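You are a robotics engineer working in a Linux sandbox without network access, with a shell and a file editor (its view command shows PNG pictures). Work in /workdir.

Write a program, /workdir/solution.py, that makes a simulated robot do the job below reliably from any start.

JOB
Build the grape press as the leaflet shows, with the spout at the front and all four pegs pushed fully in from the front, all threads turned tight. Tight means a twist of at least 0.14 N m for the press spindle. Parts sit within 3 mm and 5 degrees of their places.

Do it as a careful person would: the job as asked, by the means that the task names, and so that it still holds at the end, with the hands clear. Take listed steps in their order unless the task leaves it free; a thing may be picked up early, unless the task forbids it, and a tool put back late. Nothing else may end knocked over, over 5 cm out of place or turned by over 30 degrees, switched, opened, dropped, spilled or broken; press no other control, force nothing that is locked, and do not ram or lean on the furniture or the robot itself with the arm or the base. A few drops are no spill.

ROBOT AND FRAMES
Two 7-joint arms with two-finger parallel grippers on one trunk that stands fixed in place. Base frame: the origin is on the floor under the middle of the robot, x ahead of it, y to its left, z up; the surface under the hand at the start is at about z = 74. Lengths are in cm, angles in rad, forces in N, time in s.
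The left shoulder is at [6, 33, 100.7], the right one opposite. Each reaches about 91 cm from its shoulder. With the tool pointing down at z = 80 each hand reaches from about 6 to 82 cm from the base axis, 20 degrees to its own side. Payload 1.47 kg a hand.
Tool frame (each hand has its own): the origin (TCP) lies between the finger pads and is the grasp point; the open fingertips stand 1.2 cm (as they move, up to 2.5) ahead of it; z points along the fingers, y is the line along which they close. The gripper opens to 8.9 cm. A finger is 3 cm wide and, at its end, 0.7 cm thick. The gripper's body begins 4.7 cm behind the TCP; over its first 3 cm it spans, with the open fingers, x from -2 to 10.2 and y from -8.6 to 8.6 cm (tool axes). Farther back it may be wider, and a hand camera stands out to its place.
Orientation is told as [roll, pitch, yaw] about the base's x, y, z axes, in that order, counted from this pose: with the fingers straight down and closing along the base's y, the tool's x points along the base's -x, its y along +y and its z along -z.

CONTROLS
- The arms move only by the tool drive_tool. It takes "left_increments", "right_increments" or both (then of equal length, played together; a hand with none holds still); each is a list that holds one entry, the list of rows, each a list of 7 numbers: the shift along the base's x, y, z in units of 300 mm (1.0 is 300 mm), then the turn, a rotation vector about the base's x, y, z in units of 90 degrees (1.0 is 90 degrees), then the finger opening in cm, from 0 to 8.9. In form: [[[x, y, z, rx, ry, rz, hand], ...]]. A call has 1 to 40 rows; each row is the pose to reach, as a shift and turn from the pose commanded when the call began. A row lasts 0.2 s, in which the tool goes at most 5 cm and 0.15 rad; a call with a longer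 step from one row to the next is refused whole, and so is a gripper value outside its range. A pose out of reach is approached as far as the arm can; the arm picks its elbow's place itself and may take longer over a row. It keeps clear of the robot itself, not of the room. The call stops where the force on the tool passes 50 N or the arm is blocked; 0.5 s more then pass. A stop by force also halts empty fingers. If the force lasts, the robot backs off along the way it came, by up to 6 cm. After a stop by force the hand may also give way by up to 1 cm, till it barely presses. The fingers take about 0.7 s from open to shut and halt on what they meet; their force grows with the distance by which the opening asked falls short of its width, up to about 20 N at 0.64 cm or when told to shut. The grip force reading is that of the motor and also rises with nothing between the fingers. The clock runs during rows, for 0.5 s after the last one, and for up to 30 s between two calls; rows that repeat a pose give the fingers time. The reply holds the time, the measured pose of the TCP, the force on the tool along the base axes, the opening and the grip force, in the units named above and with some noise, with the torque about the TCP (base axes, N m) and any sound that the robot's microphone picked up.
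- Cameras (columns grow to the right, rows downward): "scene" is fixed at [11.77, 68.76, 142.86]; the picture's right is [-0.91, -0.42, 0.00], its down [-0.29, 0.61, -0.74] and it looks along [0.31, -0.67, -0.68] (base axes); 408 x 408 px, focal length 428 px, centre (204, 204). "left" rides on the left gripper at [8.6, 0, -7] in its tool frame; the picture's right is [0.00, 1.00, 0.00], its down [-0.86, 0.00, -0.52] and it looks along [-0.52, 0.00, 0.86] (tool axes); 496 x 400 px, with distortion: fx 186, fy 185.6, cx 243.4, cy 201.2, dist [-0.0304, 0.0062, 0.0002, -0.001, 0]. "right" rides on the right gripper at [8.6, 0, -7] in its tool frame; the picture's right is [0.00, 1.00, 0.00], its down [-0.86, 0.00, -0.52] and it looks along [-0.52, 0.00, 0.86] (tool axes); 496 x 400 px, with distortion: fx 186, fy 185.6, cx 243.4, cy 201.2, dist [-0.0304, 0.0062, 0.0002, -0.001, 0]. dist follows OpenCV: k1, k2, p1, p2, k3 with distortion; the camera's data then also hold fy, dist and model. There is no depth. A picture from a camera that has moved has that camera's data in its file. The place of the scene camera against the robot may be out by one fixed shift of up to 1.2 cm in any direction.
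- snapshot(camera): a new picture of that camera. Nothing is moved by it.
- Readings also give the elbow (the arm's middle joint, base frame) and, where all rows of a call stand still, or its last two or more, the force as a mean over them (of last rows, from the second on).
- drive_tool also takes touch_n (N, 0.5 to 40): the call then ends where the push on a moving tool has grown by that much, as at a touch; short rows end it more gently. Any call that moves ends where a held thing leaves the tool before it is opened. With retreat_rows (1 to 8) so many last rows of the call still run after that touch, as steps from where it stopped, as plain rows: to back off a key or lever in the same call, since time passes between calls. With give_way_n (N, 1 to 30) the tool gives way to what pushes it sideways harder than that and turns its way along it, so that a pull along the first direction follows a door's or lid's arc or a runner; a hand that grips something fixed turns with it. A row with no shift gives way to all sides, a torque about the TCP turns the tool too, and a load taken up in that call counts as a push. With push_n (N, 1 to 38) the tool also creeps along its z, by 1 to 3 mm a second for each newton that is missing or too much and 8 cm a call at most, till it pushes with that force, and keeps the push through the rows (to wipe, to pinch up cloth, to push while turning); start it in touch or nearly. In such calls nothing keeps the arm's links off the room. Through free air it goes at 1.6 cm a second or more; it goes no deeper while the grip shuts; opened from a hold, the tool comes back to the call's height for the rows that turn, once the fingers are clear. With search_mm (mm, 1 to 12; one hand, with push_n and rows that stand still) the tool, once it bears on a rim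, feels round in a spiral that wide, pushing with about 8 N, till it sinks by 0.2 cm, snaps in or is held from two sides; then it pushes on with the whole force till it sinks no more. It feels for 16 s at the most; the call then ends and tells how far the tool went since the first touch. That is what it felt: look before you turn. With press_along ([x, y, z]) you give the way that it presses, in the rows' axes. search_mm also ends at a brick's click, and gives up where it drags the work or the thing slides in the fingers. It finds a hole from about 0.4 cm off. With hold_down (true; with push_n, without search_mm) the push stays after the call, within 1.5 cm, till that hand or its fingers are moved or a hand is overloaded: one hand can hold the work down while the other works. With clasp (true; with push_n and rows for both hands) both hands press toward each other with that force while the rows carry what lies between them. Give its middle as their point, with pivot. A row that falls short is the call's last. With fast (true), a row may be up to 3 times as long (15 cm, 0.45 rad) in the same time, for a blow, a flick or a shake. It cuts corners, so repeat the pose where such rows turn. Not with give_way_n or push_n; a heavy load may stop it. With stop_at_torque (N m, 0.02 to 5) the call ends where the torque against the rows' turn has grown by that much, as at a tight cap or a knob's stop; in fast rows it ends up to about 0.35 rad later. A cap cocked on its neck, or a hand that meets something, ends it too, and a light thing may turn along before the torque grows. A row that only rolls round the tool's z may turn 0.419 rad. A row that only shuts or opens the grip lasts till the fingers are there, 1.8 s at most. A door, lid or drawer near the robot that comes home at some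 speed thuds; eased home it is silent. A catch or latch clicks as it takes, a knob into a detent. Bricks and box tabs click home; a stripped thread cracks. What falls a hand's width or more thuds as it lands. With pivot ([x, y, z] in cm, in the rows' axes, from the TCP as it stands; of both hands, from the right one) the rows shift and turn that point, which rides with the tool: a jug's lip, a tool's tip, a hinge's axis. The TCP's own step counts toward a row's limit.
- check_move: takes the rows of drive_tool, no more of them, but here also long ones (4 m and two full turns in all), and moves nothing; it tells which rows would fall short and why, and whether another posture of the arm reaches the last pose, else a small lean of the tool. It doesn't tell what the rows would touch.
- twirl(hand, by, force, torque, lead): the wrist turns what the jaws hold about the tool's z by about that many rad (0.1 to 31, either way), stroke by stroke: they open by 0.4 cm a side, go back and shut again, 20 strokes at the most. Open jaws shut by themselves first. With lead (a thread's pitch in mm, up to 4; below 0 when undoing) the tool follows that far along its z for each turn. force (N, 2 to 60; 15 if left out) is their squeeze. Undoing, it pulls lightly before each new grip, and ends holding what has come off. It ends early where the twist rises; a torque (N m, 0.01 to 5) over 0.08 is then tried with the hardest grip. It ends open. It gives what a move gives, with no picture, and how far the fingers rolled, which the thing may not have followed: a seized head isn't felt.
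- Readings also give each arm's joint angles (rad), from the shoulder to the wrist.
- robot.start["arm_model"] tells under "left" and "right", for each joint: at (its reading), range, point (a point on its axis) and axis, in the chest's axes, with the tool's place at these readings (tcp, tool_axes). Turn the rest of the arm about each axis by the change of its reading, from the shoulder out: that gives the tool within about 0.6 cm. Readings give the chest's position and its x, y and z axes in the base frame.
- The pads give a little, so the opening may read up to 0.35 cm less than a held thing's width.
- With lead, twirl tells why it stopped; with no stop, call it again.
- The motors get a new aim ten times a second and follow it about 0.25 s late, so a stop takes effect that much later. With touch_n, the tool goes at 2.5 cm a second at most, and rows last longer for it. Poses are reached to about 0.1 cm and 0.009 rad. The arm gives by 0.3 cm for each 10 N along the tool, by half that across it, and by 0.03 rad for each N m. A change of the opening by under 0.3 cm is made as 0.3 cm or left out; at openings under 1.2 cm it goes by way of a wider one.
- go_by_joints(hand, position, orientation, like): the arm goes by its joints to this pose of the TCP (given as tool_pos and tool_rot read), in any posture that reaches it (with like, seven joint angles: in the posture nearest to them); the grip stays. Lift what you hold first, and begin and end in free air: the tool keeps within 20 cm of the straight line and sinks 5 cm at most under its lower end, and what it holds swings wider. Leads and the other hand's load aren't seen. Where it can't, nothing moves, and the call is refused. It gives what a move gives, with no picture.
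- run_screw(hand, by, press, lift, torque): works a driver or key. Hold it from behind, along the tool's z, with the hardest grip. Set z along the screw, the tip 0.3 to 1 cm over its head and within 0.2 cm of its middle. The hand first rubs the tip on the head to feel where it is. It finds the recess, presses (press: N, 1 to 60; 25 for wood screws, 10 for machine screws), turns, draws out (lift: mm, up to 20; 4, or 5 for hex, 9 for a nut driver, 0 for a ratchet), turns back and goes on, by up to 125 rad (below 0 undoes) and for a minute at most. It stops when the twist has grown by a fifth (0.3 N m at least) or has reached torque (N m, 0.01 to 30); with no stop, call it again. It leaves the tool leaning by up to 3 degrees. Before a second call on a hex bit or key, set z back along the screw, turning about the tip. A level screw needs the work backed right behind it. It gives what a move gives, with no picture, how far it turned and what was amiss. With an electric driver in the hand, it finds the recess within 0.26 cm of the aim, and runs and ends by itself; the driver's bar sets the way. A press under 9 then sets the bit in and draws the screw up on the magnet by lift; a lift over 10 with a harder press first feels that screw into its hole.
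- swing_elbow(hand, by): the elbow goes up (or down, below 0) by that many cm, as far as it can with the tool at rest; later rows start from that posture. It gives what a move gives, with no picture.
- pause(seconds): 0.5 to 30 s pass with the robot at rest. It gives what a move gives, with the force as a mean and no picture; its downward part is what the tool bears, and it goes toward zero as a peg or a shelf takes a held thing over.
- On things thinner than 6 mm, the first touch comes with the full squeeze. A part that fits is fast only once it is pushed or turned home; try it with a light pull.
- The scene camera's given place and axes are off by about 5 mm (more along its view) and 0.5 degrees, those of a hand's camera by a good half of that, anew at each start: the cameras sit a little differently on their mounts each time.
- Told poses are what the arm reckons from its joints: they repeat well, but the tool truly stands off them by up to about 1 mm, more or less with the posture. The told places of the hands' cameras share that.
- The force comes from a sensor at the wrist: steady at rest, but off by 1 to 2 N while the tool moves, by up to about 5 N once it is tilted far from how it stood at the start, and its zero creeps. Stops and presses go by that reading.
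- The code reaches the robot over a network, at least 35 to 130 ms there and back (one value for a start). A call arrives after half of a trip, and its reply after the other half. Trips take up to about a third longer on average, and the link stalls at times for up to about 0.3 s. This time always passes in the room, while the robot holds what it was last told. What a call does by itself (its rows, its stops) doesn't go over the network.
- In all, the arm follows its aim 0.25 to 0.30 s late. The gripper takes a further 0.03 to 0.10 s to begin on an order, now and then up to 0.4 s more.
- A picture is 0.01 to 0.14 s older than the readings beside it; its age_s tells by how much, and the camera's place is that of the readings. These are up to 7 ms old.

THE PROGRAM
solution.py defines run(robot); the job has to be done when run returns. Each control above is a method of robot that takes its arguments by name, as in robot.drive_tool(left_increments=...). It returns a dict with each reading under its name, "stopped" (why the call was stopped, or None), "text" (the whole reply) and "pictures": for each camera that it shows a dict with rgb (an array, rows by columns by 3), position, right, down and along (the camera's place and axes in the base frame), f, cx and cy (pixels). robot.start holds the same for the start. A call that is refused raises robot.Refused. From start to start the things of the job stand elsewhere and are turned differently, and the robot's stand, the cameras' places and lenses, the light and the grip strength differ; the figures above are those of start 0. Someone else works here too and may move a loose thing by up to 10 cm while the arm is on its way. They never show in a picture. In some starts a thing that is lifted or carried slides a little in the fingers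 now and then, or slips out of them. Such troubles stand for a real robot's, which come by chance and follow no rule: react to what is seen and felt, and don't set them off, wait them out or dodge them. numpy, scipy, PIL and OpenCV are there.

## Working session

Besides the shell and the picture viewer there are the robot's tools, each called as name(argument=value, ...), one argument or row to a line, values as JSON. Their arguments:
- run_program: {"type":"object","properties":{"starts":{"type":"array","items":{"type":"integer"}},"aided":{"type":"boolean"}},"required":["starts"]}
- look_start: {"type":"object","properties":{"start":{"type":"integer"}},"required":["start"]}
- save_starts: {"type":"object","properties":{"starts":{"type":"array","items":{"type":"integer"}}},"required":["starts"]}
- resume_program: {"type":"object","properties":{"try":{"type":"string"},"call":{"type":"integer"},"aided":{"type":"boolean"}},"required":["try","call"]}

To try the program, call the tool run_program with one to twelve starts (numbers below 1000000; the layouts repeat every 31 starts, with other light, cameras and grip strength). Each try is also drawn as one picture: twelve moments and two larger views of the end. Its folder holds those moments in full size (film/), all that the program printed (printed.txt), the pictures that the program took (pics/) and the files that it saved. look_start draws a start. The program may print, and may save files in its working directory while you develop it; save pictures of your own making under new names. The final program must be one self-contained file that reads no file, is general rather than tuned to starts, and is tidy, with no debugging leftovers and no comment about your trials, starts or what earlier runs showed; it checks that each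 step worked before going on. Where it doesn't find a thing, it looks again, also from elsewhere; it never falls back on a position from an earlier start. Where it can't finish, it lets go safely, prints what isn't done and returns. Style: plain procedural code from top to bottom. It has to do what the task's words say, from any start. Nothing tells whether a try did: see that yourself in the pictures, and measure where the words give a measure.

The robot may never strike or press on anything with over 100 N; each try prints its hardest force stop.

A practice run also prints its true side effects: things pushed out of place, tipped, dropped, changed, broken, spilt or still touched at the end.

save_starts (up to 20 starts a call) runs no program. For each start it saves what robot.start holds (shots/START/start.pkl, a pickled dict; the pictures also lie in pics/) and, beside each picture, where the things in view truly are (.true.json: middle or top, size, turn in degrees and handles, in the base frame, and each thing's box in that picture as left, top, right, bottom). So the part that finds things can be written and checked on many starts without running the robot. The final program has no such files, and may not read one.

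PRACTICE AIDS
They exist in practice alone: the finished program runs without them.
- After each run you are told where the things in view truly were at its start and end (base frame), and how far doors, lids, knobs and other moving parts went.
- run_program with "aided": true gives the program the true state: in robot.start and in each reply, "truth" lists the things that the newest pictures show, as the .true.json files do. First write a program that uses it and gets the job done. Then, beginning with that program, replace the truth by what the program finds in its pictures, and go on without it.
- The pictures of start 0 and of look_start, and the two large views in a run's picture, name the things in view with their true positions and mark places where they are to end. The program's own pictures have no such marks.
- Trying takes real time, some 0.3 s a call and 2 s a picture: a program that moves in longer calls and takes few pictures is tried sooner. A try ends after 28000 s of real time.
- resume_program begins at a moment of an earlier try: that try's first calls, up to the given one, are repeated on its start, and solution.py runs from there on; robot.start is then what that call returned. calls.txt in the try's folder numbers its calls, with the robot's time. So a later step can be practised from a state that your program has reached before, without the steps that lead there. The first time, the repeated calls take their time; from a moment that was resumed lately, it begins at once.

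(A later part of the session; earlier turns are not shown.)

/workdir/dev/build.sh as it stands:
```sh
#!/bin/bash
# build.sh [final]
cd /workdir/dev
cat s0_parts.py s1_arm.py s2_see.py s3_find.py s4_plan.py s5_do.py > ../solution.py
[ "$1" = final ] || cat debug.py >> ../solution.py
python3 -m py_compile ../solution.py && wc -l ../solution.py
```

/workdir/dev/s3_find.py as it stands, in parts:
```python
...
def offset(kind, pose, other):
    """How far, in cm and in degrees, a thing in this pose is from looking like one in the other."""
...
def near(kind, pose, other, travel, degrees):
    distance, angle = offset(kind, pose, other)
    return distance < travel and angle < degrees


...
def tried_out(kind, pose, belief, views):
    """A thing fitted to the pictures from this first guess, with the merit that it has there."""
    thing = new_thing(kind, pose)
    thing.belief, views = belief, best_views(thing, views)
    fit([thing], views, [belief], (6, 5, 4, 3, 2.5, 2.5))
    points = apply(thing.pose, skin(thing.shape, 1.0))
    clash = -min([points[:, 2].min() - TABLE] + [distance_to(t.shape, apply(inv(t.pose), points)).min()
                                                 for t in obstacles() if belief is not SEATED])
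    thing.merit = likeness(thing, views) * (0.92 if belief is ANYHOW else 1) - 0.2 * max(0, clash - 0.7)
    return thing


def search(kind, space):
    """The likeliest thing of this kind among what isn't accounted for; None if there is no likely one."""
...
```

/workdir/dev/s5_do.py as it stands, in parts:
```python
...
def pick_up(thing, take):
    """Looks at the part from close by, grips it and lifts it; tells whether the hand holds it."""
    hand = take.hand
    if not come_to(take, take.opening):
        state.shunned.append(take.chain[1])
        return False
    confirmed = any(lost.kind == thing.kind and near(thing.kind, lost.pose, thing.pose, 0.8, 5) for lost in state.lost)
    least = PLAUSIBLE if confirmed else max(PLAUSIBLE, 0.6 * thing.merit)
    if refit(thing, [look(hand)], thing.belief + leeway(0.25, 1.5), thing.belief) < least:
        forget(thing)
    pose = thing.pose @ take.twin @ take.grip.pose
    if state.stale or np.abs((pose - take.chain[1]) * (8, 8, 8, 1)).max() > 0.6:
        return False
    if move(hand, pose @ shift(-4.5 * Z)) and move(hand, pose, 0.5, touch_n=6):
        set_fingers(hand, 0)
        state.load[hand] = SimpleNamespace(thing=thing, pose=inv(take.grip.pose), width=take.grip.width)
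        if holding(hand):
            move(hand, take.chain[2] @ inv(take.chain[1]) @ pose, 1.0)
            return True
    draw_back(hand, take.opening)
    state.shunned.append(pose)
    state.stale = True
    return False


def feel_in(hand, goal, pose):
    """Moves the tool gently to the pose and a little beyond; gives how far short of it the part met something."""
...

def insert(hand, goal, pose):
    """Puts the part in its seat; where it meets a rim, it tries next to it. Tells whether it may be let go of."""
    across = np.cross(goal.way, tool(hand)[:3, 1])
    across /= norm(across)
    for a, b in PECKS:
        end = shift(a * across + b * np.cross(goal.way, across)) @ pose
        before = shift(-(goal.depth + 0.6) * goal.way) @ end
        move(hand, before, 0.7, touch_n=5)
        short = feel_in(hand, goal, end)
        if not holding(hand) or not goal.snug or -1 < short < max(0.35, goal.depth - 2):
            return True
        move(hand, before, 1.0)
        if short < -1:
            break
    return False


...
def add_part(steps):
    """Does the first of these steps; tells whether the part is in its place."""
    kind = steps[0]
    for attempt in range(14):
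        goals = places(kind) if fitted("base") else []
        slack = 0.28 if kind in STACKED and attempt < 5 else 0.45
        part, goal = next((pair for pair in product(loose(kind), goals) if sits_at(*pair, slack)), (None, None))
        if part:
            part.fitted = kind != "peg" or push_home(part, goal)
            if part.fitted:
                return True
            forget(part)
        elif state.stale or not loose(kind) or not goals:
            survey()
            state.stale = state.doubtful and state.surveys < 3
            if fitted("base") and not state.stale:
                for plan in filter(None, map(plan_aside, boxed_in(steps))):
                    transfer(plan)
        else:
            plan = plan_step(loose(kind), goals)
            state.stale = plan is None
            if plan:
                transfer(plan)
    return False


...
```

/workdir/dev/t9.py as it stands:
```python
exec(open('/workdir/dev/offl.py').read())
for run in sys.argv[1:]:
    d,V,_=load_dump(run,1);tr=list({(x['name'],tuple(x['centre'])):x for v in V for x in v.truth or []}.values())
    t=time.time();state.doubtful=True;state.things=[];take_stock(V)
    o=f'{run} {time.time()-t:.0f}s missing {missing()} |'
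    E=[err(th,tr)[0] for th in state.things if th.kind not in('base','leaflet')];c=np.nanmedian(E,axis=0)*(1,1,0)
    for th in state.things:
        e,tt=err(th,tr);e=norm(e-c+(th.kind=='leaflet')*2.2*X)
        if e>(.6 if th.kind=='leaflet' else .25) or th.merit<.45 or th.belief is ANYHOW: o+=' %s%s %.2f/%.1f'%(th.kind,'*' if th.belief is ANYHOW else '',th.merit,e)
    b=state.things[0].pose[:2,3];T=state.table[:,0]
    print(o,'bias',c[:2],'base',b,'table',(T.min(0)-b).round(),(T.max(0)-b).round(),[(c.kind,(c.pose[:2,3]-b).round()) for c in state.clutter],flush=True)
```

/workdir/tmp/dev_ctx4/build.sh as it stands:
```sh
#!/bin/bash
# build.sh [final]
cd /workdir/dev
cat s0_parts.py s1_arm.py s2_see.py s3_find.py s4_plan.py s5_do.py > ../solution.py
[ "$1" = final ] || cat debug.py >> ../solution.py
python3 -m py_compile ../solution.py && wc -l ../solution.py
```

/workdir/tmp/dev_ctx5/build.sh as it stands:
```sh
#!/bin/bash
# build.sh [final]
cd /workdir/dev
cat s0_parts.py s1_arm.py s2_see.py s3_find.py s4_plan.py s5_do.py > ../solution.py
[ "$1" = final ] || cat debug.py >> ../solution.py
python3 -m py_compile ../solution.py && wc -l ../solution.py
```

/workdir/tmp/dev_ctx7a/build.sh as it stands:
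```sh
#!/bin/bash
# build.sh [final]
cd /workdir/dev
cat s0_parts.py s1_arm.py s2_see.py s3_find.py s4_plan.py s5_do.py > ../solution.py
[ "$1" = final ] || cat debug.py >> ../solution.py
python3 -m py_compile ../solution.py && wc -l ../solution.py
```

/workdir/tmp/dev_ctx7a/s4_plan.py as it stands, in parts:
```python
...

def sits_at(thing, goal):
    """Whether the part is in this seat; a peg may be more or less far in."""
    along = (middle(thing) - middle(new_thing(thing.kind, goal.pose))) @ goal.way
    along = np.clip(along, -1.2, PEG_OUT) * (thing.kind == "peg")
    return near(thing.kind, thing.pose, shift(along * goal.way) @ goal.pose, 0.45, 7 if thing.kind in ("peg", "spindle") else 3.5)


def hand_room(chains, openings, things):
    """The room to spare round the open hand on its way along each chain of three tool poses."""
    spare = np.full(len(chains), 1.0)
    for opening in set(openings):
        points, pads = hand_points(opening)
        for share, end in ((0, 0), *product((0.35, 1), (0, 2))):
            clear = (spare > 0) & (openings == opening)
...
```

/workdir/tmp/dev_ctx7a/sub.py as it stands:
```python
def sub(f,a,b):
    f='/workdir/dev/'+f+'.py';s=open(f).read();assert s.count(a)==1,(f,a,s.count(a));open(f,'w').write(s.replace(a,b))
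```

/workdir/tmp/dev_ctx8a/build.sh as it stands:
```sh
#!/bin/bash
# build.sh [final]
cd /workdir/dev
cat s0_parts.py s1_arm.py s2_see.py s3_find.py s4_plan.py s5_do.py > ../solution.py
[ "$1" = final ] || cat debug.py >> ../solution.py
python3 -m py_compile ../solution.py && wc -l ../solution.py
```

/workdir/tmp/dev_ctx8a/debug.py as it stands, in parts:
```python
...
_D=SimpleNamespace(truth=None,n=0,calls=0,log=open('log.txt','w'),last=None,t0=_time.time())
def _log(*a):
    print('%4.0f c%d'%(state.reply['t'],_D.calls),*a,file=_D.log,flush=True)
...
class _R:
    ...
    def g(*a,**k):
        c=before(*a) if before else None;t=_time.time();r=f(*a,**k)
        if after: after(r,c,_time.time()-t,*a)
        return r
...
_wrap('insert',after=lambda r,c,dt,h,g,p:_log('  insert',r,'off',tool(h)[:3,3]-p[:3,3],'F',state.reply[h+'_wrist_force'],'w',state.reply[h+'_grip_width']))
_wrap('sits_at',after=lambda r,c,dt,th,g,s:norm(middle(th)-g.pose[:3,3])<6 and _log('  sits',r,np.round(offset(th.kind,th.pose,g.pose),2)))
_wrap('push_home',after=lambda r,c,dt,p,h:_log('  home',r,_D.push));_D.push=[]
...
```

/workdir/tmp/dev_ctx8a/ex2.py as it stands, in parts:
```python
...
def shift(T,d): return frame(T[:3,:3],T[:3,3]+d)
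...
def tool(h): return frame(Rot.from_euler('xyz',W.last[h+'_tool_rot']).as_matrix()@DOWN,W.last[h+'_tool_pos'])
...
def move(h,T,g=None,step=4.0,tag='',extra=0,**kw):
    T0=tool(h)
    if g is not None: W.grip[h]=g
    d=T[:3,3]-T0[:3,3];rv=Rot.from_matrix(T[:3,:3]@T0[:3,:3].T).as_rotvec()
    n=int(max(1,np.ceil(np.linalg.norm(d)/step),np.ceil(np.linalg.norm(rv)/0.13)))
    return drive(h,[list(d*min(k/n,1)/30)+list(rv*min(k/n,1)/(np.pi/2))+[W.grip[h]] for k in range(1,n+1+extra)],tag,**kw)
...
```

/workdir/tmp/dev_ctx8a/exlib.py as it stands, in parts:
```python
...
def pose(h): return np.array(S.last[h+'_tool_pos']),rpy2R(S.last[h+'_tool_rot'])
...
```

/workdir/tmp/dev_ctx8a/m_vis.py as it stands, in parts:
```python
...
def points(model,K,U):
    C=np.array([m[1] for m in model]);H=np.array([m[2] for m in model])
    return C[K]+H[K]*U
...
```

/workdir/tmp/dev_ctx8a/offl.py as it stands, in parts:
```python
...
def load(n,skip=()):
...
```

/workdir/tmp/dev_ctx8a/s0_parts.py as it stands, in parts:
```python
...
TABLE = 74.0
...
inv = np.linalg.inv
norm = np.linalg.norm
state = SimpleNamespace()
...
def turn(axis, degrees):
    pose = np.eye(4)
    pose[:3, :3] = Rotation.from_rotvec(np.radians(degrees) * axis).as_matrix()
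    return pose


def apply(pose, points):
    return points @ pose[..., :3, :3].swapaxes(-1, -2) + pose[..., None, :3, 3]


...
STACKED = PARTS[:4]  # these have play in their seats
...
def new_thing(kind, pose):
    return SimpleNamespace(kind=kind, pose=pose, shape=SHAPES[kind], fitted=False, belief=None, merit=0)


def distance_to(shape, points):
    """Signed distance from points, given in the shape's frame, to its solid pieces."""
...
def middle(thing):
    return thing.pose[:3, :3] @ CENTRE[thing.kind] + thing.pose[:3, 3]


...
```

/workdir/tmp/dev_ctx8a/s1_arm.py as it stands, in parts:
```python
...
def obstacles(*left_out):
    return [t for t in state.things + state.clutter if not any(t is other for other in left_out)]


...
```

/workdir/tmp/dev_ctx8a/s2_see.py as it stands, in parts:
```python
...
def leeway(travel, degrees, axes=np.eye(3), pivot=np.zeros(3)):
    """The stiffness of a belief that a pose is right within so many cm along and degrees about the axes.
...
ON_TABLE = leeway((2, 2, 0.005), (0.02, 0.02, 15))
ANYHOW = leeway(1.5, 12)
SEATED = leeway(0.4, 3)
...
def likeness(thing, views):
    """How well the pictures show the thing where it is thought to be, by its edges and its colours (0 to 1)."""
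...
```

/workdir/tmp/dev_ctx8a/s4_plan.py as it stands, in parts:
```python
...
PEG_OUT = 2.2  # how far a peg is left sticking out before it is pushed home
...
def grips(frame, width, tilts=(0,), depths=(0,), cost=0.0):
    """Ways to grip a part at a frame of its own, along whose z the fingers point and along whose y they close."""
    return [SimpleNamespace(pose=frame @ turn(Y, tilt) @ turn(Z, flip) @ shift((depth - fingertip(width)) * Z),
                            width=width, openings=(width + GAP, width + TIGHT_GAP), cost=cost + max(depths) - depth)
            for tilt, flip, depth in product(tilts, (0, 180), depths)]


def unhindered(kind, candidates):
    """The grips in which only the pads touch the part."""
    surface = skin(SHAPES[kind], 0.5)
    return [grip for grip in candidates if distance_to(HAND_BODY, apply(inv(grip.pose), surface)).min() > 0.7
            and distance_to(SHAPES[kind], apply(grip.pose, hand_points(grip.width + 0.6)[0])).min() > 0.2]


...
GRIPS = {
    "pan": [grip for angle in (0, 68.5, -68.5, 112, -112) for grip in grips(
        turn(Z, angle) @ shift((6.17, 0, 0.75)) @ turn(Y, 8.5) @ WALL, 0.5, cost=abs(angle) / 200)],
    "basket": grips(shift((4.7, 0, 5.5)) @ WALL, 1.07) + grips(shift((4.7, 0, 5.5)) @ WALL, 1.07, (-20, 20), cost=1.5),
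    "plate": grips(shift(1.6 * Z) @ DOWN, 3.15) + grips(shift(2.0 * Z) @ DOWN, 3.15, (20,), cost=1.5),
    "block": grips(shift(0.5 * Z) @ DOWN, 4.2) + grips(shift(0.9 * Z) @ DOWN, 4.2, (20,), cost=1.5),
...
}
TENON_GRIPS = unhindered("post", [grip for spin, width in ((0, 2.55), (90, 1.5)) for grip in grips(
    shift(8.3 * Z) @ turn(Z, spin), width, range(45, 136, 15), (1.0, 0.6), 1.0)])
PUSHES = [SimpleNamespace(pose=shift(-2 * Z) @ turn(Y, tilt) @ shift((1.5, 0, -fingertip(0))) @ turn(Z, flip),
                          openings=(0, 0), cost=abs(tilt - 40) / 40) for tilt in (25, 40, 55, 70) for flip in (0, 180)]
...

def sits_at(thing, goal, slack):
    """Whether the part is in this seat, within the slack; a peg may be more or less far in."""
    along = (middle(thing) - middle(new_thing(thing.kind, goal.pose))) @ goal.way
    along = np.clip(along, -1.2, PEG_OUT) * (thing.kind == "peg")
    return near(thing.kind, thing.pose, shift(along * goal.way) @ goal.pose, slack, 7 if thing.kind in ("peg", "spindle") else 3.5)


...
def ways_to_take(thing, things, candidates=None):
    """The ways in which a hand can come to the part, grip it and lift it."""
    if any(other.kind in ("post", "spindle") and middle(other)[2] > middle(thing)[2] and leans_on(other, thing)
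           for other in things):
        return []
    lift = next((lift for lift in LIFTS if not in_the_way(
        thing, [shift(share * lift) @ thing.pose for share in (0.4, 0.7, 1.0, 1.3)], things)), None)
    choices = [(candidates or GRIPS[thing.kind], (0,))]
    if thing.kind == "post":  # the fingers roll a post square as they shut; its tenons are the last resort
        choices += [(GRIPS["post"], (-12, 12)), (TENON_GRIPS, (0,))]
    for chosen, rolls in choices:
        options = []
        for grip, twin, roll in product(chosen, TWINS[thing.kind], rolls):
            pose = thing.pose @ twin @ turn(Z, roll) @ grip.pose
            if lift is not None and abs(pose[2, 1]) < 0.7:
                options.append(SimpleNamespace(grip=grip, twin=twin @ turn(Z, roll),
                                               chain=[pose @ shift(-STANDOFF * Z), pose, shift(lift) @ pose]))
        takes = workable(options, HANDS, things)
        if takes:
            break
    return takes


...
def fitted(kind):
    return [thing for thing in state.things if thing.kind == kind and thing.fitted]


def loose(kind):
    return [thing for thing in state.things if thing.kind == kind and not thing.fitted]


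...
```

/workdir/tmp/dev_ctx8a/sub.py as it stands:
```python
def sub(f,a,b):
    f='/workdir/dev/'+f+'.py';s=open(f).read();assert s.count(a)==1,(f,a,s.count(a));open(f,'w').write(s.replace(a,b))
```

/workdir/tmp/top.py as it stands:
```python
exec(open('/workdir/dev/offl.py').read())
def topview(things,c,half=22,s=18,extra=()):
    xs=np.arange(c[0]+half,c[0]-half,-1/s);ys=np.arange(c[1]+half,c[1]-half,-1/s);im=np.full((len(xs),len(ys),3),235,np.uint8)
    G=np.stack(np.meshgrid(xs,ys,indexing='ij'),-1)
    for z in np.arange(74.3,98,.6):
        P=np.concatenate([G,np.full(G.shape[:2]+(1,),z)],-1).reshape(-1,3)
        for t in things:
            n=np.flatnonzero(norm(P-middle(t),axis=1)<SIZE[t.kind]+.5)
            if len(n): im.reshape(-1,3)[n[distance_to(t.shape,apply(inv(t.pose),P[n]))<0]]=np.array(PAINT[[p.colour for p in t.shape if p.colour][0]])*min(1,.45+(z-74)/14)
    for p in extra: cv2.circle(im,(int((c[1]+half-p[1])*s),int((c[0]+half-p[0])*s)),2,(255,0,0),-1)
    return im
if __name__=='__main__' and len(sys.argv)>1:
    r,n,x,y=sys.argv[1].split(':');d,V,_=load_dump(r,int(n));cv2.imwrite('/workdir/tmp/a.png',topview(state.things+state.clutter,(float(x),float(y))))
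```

View /workdir/tmp/a.png

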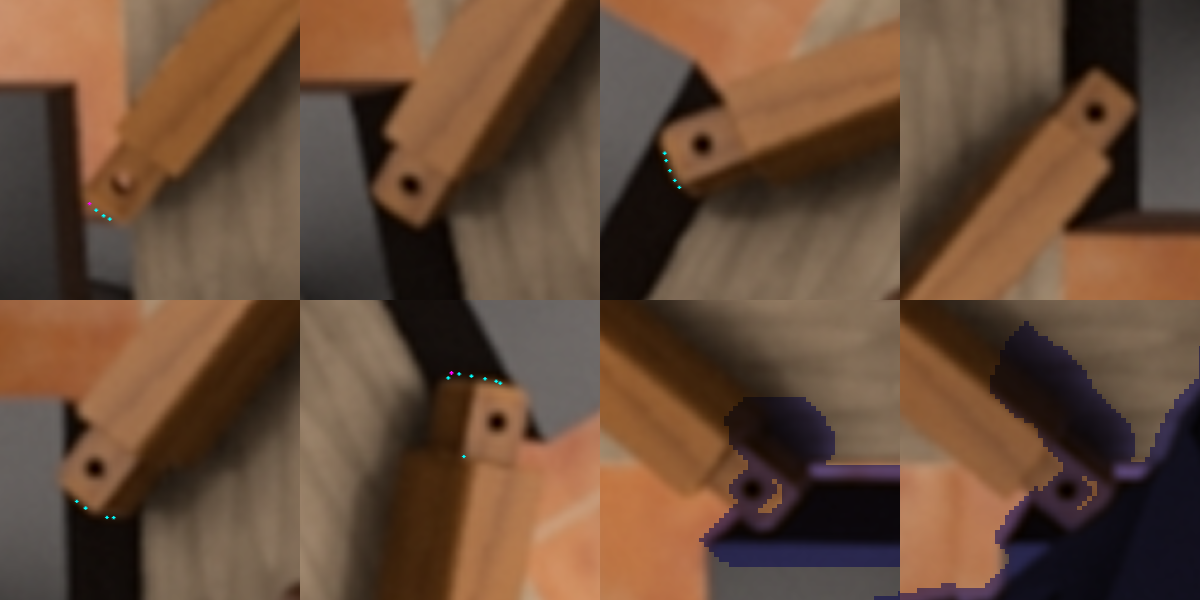

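```bash
cd /workdir/dev; cat > ../tmp/ed.py <<'E'
exec(open('/workdir/dev/sub.py').read())
sub('s3_find','''    clash = -min([points[:, 2].min() - TABLE] + [distance_to(t.shape, apply(inv(t.pose), points)).min()
                                                 for t in obstacles() if belief is not SEATED])
    thing.merit = likeness(thing, views) * (0.92 if belief is ANYHOW else 1) - 0.2 * max(0, clash - 0.7)
''','''    buried = -np.min([points[:, 2] - TABLE] + [distance_to(t.shape, apply(inv(t.pose), points))
                                               for t in obstacles() if belief is not SEATED], axis=0)
    thing.merit = likeness(thing, views) * (buried < 0.3).mean() * (0.92 if belief is ANYHOW else 1) \\
        - 0.2 * max(0, buried.max() - 0.7)
''')
sub('s4_plan','''TENON_GRIPS = unhindered("post", [grip for spin, width in ((0, 2.55), (90, 1.5)) for grip in grips(
    shift(8.3 * Z) @ turn(Z, spin), width, range(45, 136, 15), (1.0, 0.6), 1.0)])
''','''LAST_RESORTS = {
    "post": unhindered("post", [grip for spin, width in ((0, 2.55), (90, 1.5)) for grip in grips(
        shift(8.3 * Z) @ turn(Z, spin), width, range(45, 136, 15), (1.0, 0.6), 1.0)]),
    "peg": [grip for z, width in ((-1.0, 1.8), (2.0, 1.0), (3.5, 1.0), (5.0, 1.0)) for grip in grips(
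        shift(z * Z), width, range(30, 151, 15), (0.4, 0.2), 1.0)],
}
''')
sub('s4_plan','''    if thing.kind == "post":  # the fingers roll a post square as they shut; its tenons are the last resort
        choices += [(GRIPS["post"], (-12, 12)), (TENON_GRIPS, (0,))]
    for chosen, rolls in choices:
''','''    if thing.kind == "post":  # the fingers roll a post square as they shut
        choices.append((GRIPS["post"], (-12, 12)))
    for chosen, rolls in choices + [(LAST_RESORTS.get(thing.kind, []), (0,))]:
''')
sub('s4_plan','''def sits_at(thing, goal, slack):
    """Whether the part is in this seat, within the slack; a peg may be more or less far in."""
    along = (middle(thing) - middle(new_thing(thing.kind, goal.pose))) @ goal.way
    along = np.clip(along, -1.2, PEG_OUT) * (thing.kind == "peg")
    return near(thing.kind, thing.pose, shift(along * goal.way) @ goal.pose, slack, 7 if thing.kind in ("peg", "spindle") else 3.5)
''','''def sits_at(thing, goal):
    """Whether the part is in this seat; a peg may be more or less far in, and the spindle turned any way."""
    along = (middle(thing) - middle(new_thing(thing.kind, goal.pose))) @ goal.way
    along = np.clip(along, -1.2, PEG_OUT) * (thing.kind == "peg")
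    distance, angle = offset(thing.kind, thing.pose, shift(along * goal.way) @ goal.pose)
    if thing.kind in ("peg", "spindle"):
        return distance < 0.6 and thing.pose[:3, 2] @ goal.pose[:3, 2] > np.cos(np.radians(7))
    return distance < 0.45 and angle < 3.5


def off_centre(thing):
    return norm((thing.pose - fitted("base")[0].pose)[:2, 3])
''')
sub('s5_do','''        slack = 0.28 if kind in STACKED and attempt < 5 else 0.45
        part, goal = next((pair for pair in product(loose(kind), goals) if sits_at(*pair, slack)), (None, None))
        if part:
''','''        part, goal = next((pair for pair in product(loose(kind), goals) if sits_at(*pair)), (None, None))
        if part and (kind not in STACKED or off_centre(part) < 0.19 + 0.02 * attempt):
''')
sub('s5_do','''thing.belief + leeway(0.25, 1.5), thing.belief) < least''','''thing.belief + leeway(0.25, 1.5), ON_TABLE) < least''')
sub('s5_do','''def insert(hand, goal, pose):''','''def held_sideways(hand):
    """Whether the part in the hand is felt to stick in something."""
    start = tool(hand)
    free = move(hand, start @ shift(-0.8 * np.sign(start[2, 1] + 1e-9) * Y), 0.1, touch_n=3)
    move(hand, start)
    return not free


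def insert(hand, goal, pose):''')
sub('s5_do','''        short = feel_in(hand, goal, end)
        if not holding''','''        short = feel_in(hand, goal, end)
        if goal.snug and state.load[hand].thing.kind == "peg" and short < 0.3 and not held_sideways(hand):
            short = -np.inf
        if not holding''')
s=open('debug.py').read()
s=s.replace("lambda r,c,dt,th,g,s:norm(middle(th)-g.pose[:3,3])<6 and _log('  sits',r,np.round(offset(th.kind,th.pose,g.pose),2)))","lambda r,c,dt,th,g:norm(middle(th)-g.pose[:3,3])<6 and _log('  sits',r,np.round(offset(th.kind,th.pose,g.pose),2),round(off_centre(th),2)))\n_wrap('move',after=lambda r,c,dt,h,*a:setattr(_D,'mv',[*getattr(_D,'mv',[0])[-1:],(tool(h)[:3,3],state.reply[h+'_wrist_force'])]))\n_wrap('held_sideways',after=lambda r,c,dt,h:_log('   side',r,_D.mv[0][0]-_D.mv[1][0],_D.mv[0][1],_D.mv[1][1]))")
open('debug.py','w').write(s)
E
python3 ../tmp/ed.py; cat ../tmp/n1.py; python3 ../tmp/n1.py 031_start22:61:peg; python3 ../tmp/top.py 031_start22:61:53:2; python3 t9.py 030_start14 | cut -c1-150
```

```text
exec(open('/workdir/dev/offl.py').read())
import cProfile,pstats
for a in sys.argv[1:]:
    r,n,kind=a.split(':');d,V,_=load_dump(r,int(n));print(a,[(t.kind,middle(t).round(0)) for t in loose(kind)],middle(fitted('base')[0]))
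    for th in loose(kind): diagnose(th,places(kind))
    pr=cProfile.Profile();pr.enable();t=time.time();p=plan_step(loose(kind),places(kind));pr.disable();print('plan_step',bool(p),time.time()-t)
    if time.time()-t>20: pstats.Stats(pr).sort_stats('cumtime').print_stats(14)
031_start22:61:peg [('peg', array([52., -0., 75.]))] [55.01  8.   77.5 ]
    options 240 clear 0 best [(-1.03, 'base', 'tilt 31 dir  63 cam[-1.   0.2 -0.1]'), (-1.03, 'base', 'tilt 31 dir  63 cam[ 1.  -0.2  0.1]'), (-1.07, 'base', 'tilt 31 dir  63 cam[-1.   0.2 -0.1]'), (-1.07, 'base', 'tilt 31 dir  63 cam[ 1.  -0.2  0.1]')]
    workable 0
    options 720 clear 0 best [(-1.01, 'base', 'tilt 31 dir  63 cam[-1.   0.2 -0.1]'), (-1.01, 'base', 'tilt 31 dir  63 cam[ 1.  -0.2  0.1]'), (-1.03, 'base', 'tilt 31 dir  63 cam[-1.   0.2 -0.1]'), (-1.03, 'base', 'tilt 31 dir  63 cam[ 1.  -0.2  0.1]')]
    workable 0
    options 0 clear 0 best []
    workable 0
  plan False
plan_step False 1.114919900894165
030_start14 45s missing [] | spindle* 0.53/0.1 bias [-0.03 -0.02] base [44.98  7.98] table [-25. -68.] [46. 67.] [('dish', array([36., 54.])), ('jug',
```

View /workdir/tmp/a.png

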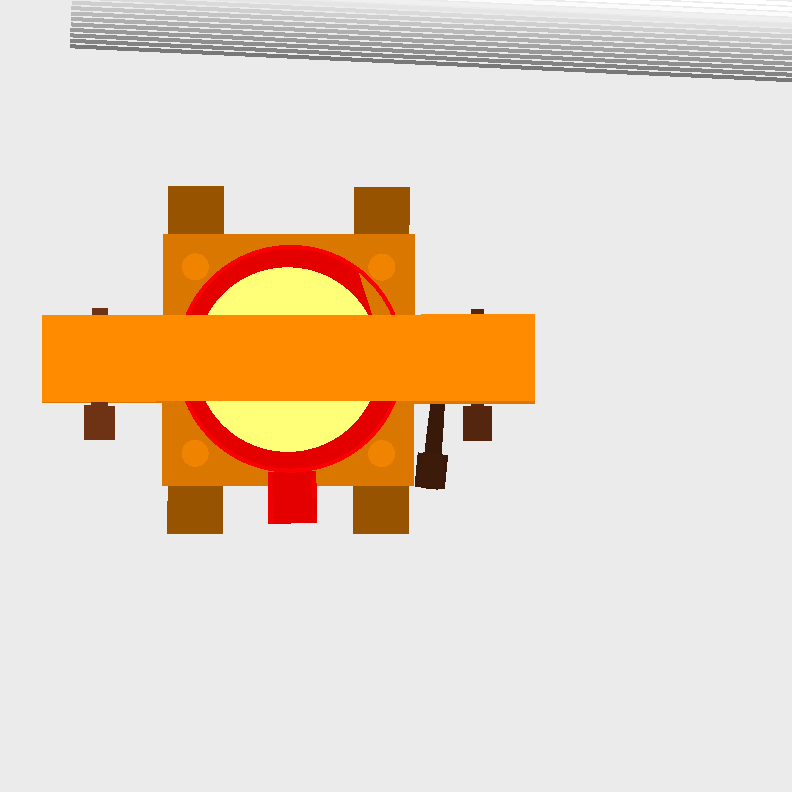

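```bash
cd /workdir/dev; cat > ../tmp/q6.py <<'E'
import re,glob,numpy as np
for r in sorted(glob.glob('/workdir/runs/03[01]_*')):
    prev=None;kind=''
    for l in open(r+'/log.txt'):
        if 'PLAN' in l: kind=(re.findall(r"\('(\w+)'",l) or [''])[0]
        m=re.search(r'INHAND#\d+ (\w+) \[([^]]*)\]',l)
        if m:
            v=np.array(m[2].split(),float)
            if m[1]!='grip' and np.linalg.norm(v-prev)>.35: print(r[-11:],kind,m[1],v-prev,l.split('tilt')[1].strip())
            prev=v
        if 'left the tool' in l or 'pick' in l and 'False' in l or 'FORGET' in l: print(r[-11:],kind,l[:80].strip())
E
python3 ../tmp/q6.py; sed -n 328,336p ../runs/031_start22/calls.txt; python3 - <<'E'
import pickle
for n in('d001_stock','d031_fit_post','d032_stock'):
    d=pickle.load(open(f'/workdir/runs/031_start22/{n}.pkl','rb'));print({(tuple(t['centre']),t['yaw'],t['tilt']) for v in d['views'] for t in v[3] if t['name']=='press post'})
E
python3 ../tmp/top.py 031_start22:31:45:18
```

```text
030_start11 block 300 c200   pick block False w 5.79
030_start12  168 c102    ~ drive_tool {} stopped in row 4 (right hand): the held thing left
030_start12  lift [-0.11  0.06  4.02] 0/0
030_start12  170 c103   FORGET spindle [59.  8. 79.]
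/030_start7 post 443 c305    ~ drive_tool {} stopped in row 4 (left hand): the held thing left t
/030_start7 post lift [2.02 0.07 3.54] 90/90
/030_start7 post 445 c306   FORGET post [35. 38. 76.]
/030_start8 post hover [ 0.49  0.08 -0.31] 178/0
/030_start8 spindle hover [-0.03  0.09  0.38] 2/0
031_start16 plate lift [-0.03 -0.16  3.26] 7/0
031_start16 plate 251 c170    ~ go_by_joints {'hand': 'right'} stopped (right hand): the held thi
031_start16 plate 252 c170   FORGET plate [ 42. -43.  76.]
031_start16 post hover [-0.33  0.12  0.36] 93/90
031_start16 beam hover [ 0.06 -0.06  0.75] 1/0
031_start18 pan 174 c108   pick pan False w 2.07
031_start18 pan 306 c199    ~ drive_tool {} stopped in row 5 (left hand): the held thing left t
031_start18 pan lift [-0.06  0.6   3.99] 0/0
031_start18 pan 308 c200   FORGET pan [ 34. -20.  75.]
031_start18 spindle 1038 c668   pick spindle False w 4.76
031_start18 spindle 1055 c676   pick spindle False w 4.76
031_start18 spindle 1140 c732   pick spindle False w 4.83
031_start18 spindle 1215 c784   FORGET spindle [45. -2. 95.]
031_start19 pan 442 c278   FORGET post holder [64. 39. 76.]
031_start19 basket 605 c386   FORGET post holder [64. 39. 76.]
031_start22 basket 216 c136    ~ drive_tool {} stopped in row 5 (right hand): the held thing left
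031_start22 basket lift [0.04 0.3  4.13] 0/0
031_start22 basket 218 c137   FORGET basket [ 62. -14.  78.]
031_start22 post 517 c334   pick post False w 5.25
031_start22 peg lift [-0.91 -0.02  0.82] 77/88
031_start22 peg 860 c539   FORGET peg [54. -2. 78.]
328 509.6 s go_by_joints
329 510.8 s go_by_joints
330 510.9 s snapshot
331 512.1 s drive_tool
332 514.0 s drive_tool
333 515.1 s drive_tool
334 516.8 s drive_tool
335 518.1 s go_by_joints
336 519.3 s go_by_joints
{((39.7, 18.4, 75.6), -20.0, 90), ((72.3, 48.6, 83.7), 46.0, 0)}
{((55.0, 18.5, 86.2), -90.0, 0), ((39.7, 18.4, 75.6), -20.0, 90)}
{((55.0, 18.5, 86.2), -90.0, 0), ((36.8, 13.6, 75.6), -21.0, 90)}
```

View /workdir/tmp/a.png

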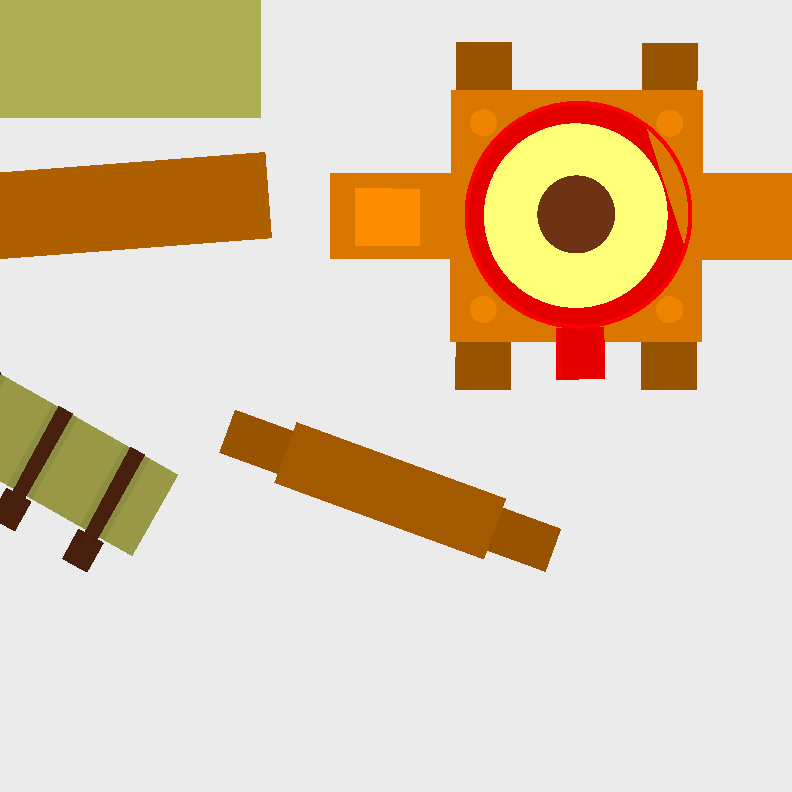

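```bash
cd /workdir/dev; ./build.sh; python3 -c "import ast;ast.parse(open('/workdir/solution.py').read())"
```

```text
1819 ../solution.py
```

run_program(
  starts=[23,24,25,26,27,28,29,30],
  aided=true,
)

```text
start 23: the program ran to its end; ended at 931 s after 586 calls; force stops 0; side effects: none; picture: runs/032_start23/film.png
truly, at the start (base frame, cm): must pan middle [31.8, -24.1, 75.0], turned -120.0 degrees; grape basket middle [51.9, -20.8, 77.7], turned 128.0 degrees; pressing plate middle [53.8, -39.6, 76.1], turned -175.0 degrees; thrust block middle [59.9, -51.7, 75.2], turned 68.0 degrees; press beam middle [42.9, 28.3, 75.9], turned -94.0 degrees; press post middle [25.7, 31.8, 75.6], turned -4.0 degrees; walnut peg middle [33.8, 26.7, 76.5], turned -89.0 degrees; walnut peg middle [34.1, 17.5, 76.5], turned -89.0 degrees; press post middle [62.8, 11.2, 75.6], turned -1.0 degrees; walnut peg middle [34.0, 22.1, 76.5], turned -89.0 degrees; walnut peg middle [34.2, 12.9, 76.5], turned -89.0 degrees; press spindle middle [32.2, 1.1, 75.3], turned -106.0 degrees; peg holder middle [35.0, 19.9, 75.3], turned -89.0 degrees; post holder middle [54.5, 27.0, 75.9], turned -90.0 degrees; press leaflet middle [77.7, 3.6, 87.3], turned -91.0 degrees
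truly, at the end (base frame, cm): must pan middle [43.6, -1.8, 81.0], turned -91.0 degrees; grape basket middle [45.0, -1.9, 84.1], turned 147.0 degrees; pressing plate middle [45.1, -1.9, 87.7], turned -136.0 degrees; press beam middle [45.0, -1.9, 94.3], turned -90.0 degrees; press post middle [45.0, 8.5, 86.2], turned 90.0 degrees; walnut peg middle [44.5, 8.6, 94.1], turned -90.0 degrees; walnut peg middle [44.4, -12.5, 78.1], turned -90.0 degrees; press post middle [45.0, -12.5, 86.2], turned -91.0 degrees; walnut peg middle [44.4, -12.4, 94.1], turned -90.0 degrees; walnut peg middle [44.4, 8.5, 78.1], turned -90.0 degrees; press spindle middle [45.0, -1.9, 96.3], turned 48.0 degrees
The press is built, and its spindle took a twist of 0.22 N m.

start 24: the program ran to its end; ended at 1520 s after 1000 calls; force stops 0; side effects: none; picture: runs/032_start24/film.png
truly, at the start (base frame, cm): must pan middle [38.9, -32.7, 75.0], turned -39.0 degrees; grape basket middle [57.7, -38.2, 77.7], turned -169.0 degrees; pressing plate middle [64.3, -22.0, 76.1], turned -8.0 degrees; thrust block middle [44.7, -53.7, 75.2], turned 72.0 degrees; press beam middle [48.0, 22.5, 75.9], turned -92.0 degrees; press post middle [52.8, 39.6, 75.6], turned 85.0 degrees; walnut peg middle [30.5, 28.3, 76.5], turned -91.0 degrees; walnut peg middle [30.3, 19.1, 76.5], turned -91.0 degrees; press post middle [65.7, 18.1, 83.7], turned 56.0 degrees; walnut peg middle [30.4, 23.7, 76.5], turned -91.0 degrees; walnut peg middle [30.2, 14.5, 76.5], turned -91.0 degrees; press spindle middle [62.3, 7.1, 75.3], turned 105.0 degrees; post holder middle [58.9, 21.5, 75.9], turned -90.0 degrees; peg holder middle [31.3, 21.4, 75.3], turned -91.0 degrees; press leaflet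 middle [82.1, 0.3, 87.3], turned -92.0 degrees
truly, at the end (base frame, cm): must pan middle [48.7, -7.1, 81.0], turned -90.0 degrees; grape basket middle [50.0, -6.9, 84.1], turned -133.0 degrees; pressing plate middle [50.0, -6.9, 87.7], turned 20.0 degrees; thrust block middle [50.1, -6.9, 90.2], turned 139.0 degrees; press beam middle [50.1, -6.9, 94.3], turned -90.0 degrees; press post middle [50.0, -17.5, 86.2], turned 90.0 degrees; walnut peg middle [29.1, 19.4, 76.4], turned -108.0 degrees; press post middle [50.0, 3.5, 86.2], turned 90.0 degrees; walnut peg middle [49.4, -17.5, 78.1], turned -90.0 degrees; press spindle middle [60.2, -59.7, 75.3], turned 60.0 degrees
Not done: fitting peg, spindle and tightening the spindle.

start 25: the program ran to its end; ended at 1260 s after 805 calls; force stops 0; side effects: none; picture: runs/032_start25/film.png
truly, at the start (base frame, cm): must pan middle [37.4, -27.3, 75.0], turned -34.0 degrees; grape basket middle [47.4, -46.2, 77.7], turned -110.0 degrees; pressing plate middle [74.0, -39.5, 76.1], turned 103.0 degrees; thrust block middle [56.5, -24.5, 75.2], turned -117.0 degrees; press beam middle [46.9, 29.5, 75.9], turned -87.0 degrees; press post middle [65.3, 8.2, 75.6], turned 157.0 degrees; walnut peg middle [30.8, 27.8, 76.5], turned -98.0 degrees; walnut peg middle [29.4, 18.7, 76.5], turned -98.0 degrees; press post middle [61.1, 22.8, 79.4], turned 91.0 degrees; walnut peg middle [30.1, 23.3, 76.5], turned -98.0 degrees; walnut peg middle [28.8, 14.2, 76.5], turned -98.0 degrees; press spindle middle [65.0, -6.4, 75.3], turned -148.0 degrees; peg holder middle [30.8, 20.9, 75.3], turned -98.0 degrees; post holder middle [59.5, 22.0, 75.9], turned -90.0 degrees
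truly, at the end (base frame, cm): must pan middle [48.7, -7.2, 81.0], turned -86.0 degrees; grape basket middle [50.2, -7.1, 84.1], turned -64.0 degrees; pressing plate middle [50.1, -7.2, 87.7], turned 139.0 degrees; thrust block middle [50.1, -7.1, 90.2], turned -101.0 degrees; press beam middle [50.0, -7.0, 94.3], turned -90.0 degrees; press post middle [50.0, -17.5, 86.2], turned 90.0 degrees; walnut peg middle [49.5, 3.5, 94.1], turned -90.0 degrees; walnut peg middle [49.4, 3.5, 78.1], turned -90.0 degrees; press post middle [50.0, 3.5, 86.2], turned 90.0 degrees; walnut peg middle [49.4, -17.5, 78.1], turned -90.0 degrees; walnut peg middle [49.4, -17.5, 94.1], turned -91.0 degrees; press spindle middle [50.0, -7.0, 96.3], turned -153.0 degrees
The press is built, and its spindle took a twist of 0.22 N m.

start 26: the program ran to its end; ended at 930 s after 589 calls; force stops 0; side effects: none; picture: runs/032_start26/film.png
truly, at the start (base frame, cm): must pan middle [33.1, -37.4, 75.0], turned -73.0 degrees; grape basket middle [58.2, -27.2, 77.7], turned 71.0 degrees; pressing plate middle [43.1, -52.6, 76.1], turned -6.0 degrees; thrust block middle [53.9, -38.3, 75.2], turned 112.0 degrees; press beam middle [42.1, 19.3, 75.9], turned -85.0 degrees; press post middle [49.5, 1.9, 83.7], turned -100.0 degrees; walnut peg middle [27.0, 20.8, 76.5], turned -76.0 degrees; walnut peg middle [29.2, 11.9, 76.5], turned -76.0 degrees; press post middle [60.6, 5.1, 75.6], turned -21.0 degrees; walnut peg middle [28.1, 16.3, 76.5], turned -76.0 degrees; walnut peg middle [30.4, 7.4, 76.5], turned -76.0 degrees; press spindle middle [62.4, -7.3, 75.3], turned -44.0 degrees; post holder middle [54.5, 17.0, 75.9], turned -90.0 degrees; peg holder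 middle [29.6, 14.4, 75.3], turned -76.0 degrees; press leaflet middle [78.0, -11.8, 87.3], turned -86.0 degrees
truly, at the end (base frame, cm): must pan middle [43.7, -11.9, 81.0], turned -92.0 degrees; grape basket middle [45.1, -11.9, 84.1], turned 99.0 degrees; pressing plate middle [45.1, -11.9, 87.7], turned 50.0 degrees; thrust block middle [45.1, -12.0, 90.2], turned 142.0 degrees; press beam middle [45.0, -12.0, 94.3], turned -90.0 degrees; press post middle [45.0, -1.5, 86.2], turned -90.0 degrees; walnut peg middle [44.4, -22.5, 94.1], turned -90.0 degrees; walnut peg middle [44.4, -22.5, 78.1], turned -90.0 degrees; press post middle [45.0, -22.5, 86.2], turned -90.0 degrees; walnut peg middle [44.5, -1.5, 94.1], turned -90.0 degrees; walnut peg middle [44.4, -1.5, 78.1], turned -90.0 degrees; press spindle middle [45.0, -12.0, 96.3], turned 61.0 degrees
The press is built, and its spindle took a twist of 0.22 N m.

start 27: the program ran to its end; ended at 948 s after 613 calls; force stops 0; side effects: none; picture: runs/032_start27/film.png
truly, at the start (base frame, cm): must pan middle [37.2, -31.5, 75.0], turned -80.0 degrees; grape basket middle [34.9, -14.5, 77.7], turned 5.0 degrees; pressing plate middle [48.0, -46.8, 76.1], turned -20.0 degrees; thrust block middle [44.8, -18.4, 75.2], turned -174.0 degrees; press beam middle [49.3, 26.7, 75.9], turned -88.0 degrees; press post middle [58.7, 4.3, 83.7], turned -87.0 degrees; walnut peg middle [38.5, 30.4, 76.5], turned -100.0 degrees; walnut peg middle [36.8, 21.3, 76.5], turned -100.0 degrees; press post middle [64.2, -8.9, 83.7], turned -126.0 degrees; walnut peg middle [37.6, 25.9, 76.5], turned -100.0 degrees; walnut peg middle [36.0, 16.8, 76.5], turned -100.0 degrees; press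 spindle middle [72.0, 28.8, 75.3], turned -24.0 degrees; peg holder middle [38.2, 23.5, 75.3], turned -100.0 degrees; post holder middle [59.5, 22.0, 75.9], turned -90.0 degrees; press leaflet middle [81.6, -17.7, 87.3], turned -80.0 degrees
truly, at the end (base frame, cm): must pan middle [48.7, -7.0, 81.0], turned -90.0 degrees; grape basket middle [50.0, -7.1, 84.1], turned 26.0 degrees; pressing plate middle [50.0, -7.1, 87.7], turned 30.0 degrees; thrust block middle [50.0, -7.2, 90.2], turned -159.0 degrees; press beam middle [50.1, -6.9, 94.3], turned -90.0 degrees; press post middle [50.0, 3.5, 86.2], turned -90.0 degrees; walnut peg middle [49.5, 3.5, 94.1], turned -90.0 degrees; walnut peg middle [49.4, -17.5, 78.1], turned -90.0 degrees; press post middle [50.0, -17.5, 86.2], turned -90.0 degrees; walnut peg middle [49.4, -17.5, 94.1], turned -90.0 degrees; walnut peg middle [49.4, 3.5, 78.1], turned -90.0 degrees; press spindle middle [50.1, -6.9, 96.3], turned 89.0 degrees
The press is built, and its spindle took a twist of 0.22 N m.

start 28: the program ran to its end; ended at 948 s after 596 calls; force stops 0; side effects: none; picture: runs/032_start28/film.png
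truly, at the start (base frame, cm): must pan middle [53.1, -25.7, 75.0], turned 100.0 degrees; grape basket middle [60.0, -43.3, 77.7], turned -20.0 degrees; pressing plate middle [38.6, -50.8, 76.1], turned 1.0 degrees; thrust block middle [35.9, -41.0, 75.2], turned 54.0 degrees; press beam middle [47.2, 26.3, 75.9], turned -93.0 degrees; press post middle [61.0, -3.2, 83.7], turned -114.0 degrees; walnut peg middle [36.7, 21.2, 76.5], turned -100.0 degrees; walnut peg middle [35.1, 12.1, 76.5], turned -100.0 degrees; press post middle [68.4, 23.1, 75.6], turned -10.0 degrees; walnut peg middle [35.9, 16.6, 76.5], turned -100.0 degrees; walnut peg middle [34.3, 7.6, 76.5], turned -100.0 degrees; press spindle middle [35.0, -7.6, 75.3], turned -93.0 degrees; peg holder middle [36.5, 14.3, 75.3], turned -100.0 degrees; post holder middle [59.5, 22.0, 75.9], turned -90.0 degrees
truly, at the end (base frame, cm): must pan middle [48.7, -7.0, 81.0], turned -90.0 degrees; grape basket middle [50.1, -7.0, 84.1], turned 26.0 degrees; pressing plate middle [50.0, -7.1, 87.7], turned 53.0 degrees; thrust block middle [50.1, -7.1, 90.2], turned 106.0 degrees; press beam middle [50.1, -7.0, 94.3], turned -90.0 degrees; press post middle [50.0, 3.5, 86.2], turned -90.0 degrees; walnut peg middle [49.4, -17.6, 94.1], turned -90.0 degrees; walnut peg middle [49.4, -17.6, 78.1], turned -90.0 degrees; press post middle [50.0, -17.5, 86.2], turned -90.0 degrees; walnut peg middle [49.5, 3.5, 94.1], turned -89.0 degrees; walnut peg middle [49.4, 3.5, 78.1], turned -90.0 degrees; press spindle middle [50.1, -7.0, 96.3], turned -29.0 degrees
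The press is built, and its spindle took a twist of 0.22 N m.

start 29: the program ran to its end; ended at 1157 s after 742 calls; force stops 0; side effects: none; picture: runs/032_start29/film.png
truly, at the start (base frame, cm): must pan middle [39.3, -35.7, 75.0], turned -13.0 degrees; grape basket middle [62.1, -22.1, 77.7], turned 117.0 degrees; pressing plate middle [50.4, -56.4, 76.1], turned -137.0 degrees; thrust block middle [60.3, -35.1, 75.2], turned 156.0 degrees; press beam middle [48.7, 29.6, 75.9], turned -85.0 degrees; press post middle [37.7, 41.3, 75.6], turned 120.0 degrees; walnut peg middle [39.2, 22.2, 76.5], turned -97.0 degrees; walnut peg middle [38.0, 13.1, 76.5], turned -97.0 degrees; press post middle [29.4, 22.0, 75.6], turned -5.0 degrees; walnut peg middle [38.6, 17.7, 76.5], turned -97.0 degrees; walnut peg middle [37.5, 8.6, 76.5], turned -97.0 degrees; press spindle middle [70.5, 22.7, 78.8], turned -101.0 degrees; peg holder middle [39.3, 15.3, 75.3], turned -97.0 degrees; post holder middle [59.5, 22.0, 75.9], turned -90.0 degrees; press leaflet middle [80.7, -7.0, 87.3], turned -90.0 degrees
truly, at the end (base frame, cm): must pan middle [48.8, -7.0, 81.0], turned -89.0 degrees; grape basket middle [50.1, -7.0, 84.1], turned 138.0 degrees; pressing plate middle [50.0, -7.0, 87.7], turned -79.0 degrees; thrust block middle [50.1, -7.1, 90.2], turned -173.0 degrees; press beam middle [50.1, -7.0, 94.3], turned -90.0 degrees; press post middle [50.0, -17.5, 86.2], turned 90.0 degrees; walnut peg middle [49.4, -17.5, 94.1], turned -90.0 degrees; walnut peg middle [49.4, -17.5, 78.1], turned -90.0 degrees; press post middle [50.0, 3.5, 86.2], turned 90.0 degrees; walnut peg middle [49.5, 3.5, 94.1], turned -90.0 degrees; walnut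 peg middle [49.4, 3.5, 78.1], turned -90.0 degrees; press spindle middle [50.1, -7.0, 96.3], turned -120.0 degrees
The press is built, and its spindle took a twist of 0.22 N m.

start 30: the program ran to its end; ended at 1203 s after 736 calls; force stops 0; side effects: none; picture: runs/032_start30/film.png
truly, at the start (base frame, cm): must pan middle [38.1, -27.8, 75.0], turned 108.0 degrees; grape basket middle [57.3, -19.9, 77.7], turned -166.0 degrees; pressing plate middle [40.8, -47.7, 76.1], turned 56.0 degrees; thrust block middle [63.9, -40.0, 75.2], turned 109.0 degrees; press beam middle [41.5, 25.4, 75.9], turned -84.0 degrees; press post middle [70.3, 25.9, 75.8], turned -9.0 degrees; walnut peg middle [26.7, 35.2, 76.5], turned -75.0 degrees; walnut peg middle [29.1, 26.3, 76.5], turned -75.0 degrees; press post middle [63.7, 43.8, 75.6], turned 9.0 degrees; walnut peg middle [27.9, 30.7, 76.5], turned -75.0 degrees; walnut peg middle [30.3, 21.8, 76.5], turned -75.0 degrees; press spindle middle [57.3, 5.1, 75.3], turned -174.0 degrees; peg holder middle [29.5, 28.8, 75.3], turned -75.0 degrees; post holder middle [54.1, 24.9, 75.9], turned -100.0 degrees
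truly, at the end (base frame, cm): must pan middle [43.8, -2.0, 81.0], turned -90.0 degrees; grape basket middle [45.2, -2.0, 84.1], turned -140.0 degrees; pressing plate middle [45.1, -1.9, 87.7], turned 110.0 degrees; thrust block middle [45.1, -1.9, 90.2], turned 154.0 degrees; press beam middle [45.0, -2.0, 94.3], turned -90.0 degrees; press post middle [45.0, 8.5, 86.2], turned 90.0 degrees; walnut peg middle [44.4, -12.6, 94.1], turned -90.0 degrees; walnut peg middle [44.4, -12.5, 78.1], turned -91.0 degrees; press post middle [45.0, -12.5, 86.2], turned -90.0 degrees; walnut peg middle [44.5, 8.4, 94.1], turned -90.0 degrees; walnut peg middle [44.4, 8.5, 78.1], turned -90.0 degrees; press spindle middle [45.0, -2.0, 96.3], turned -149.0 degrees
The press is built, and its spindle took a twist of 0.22 N m.
```

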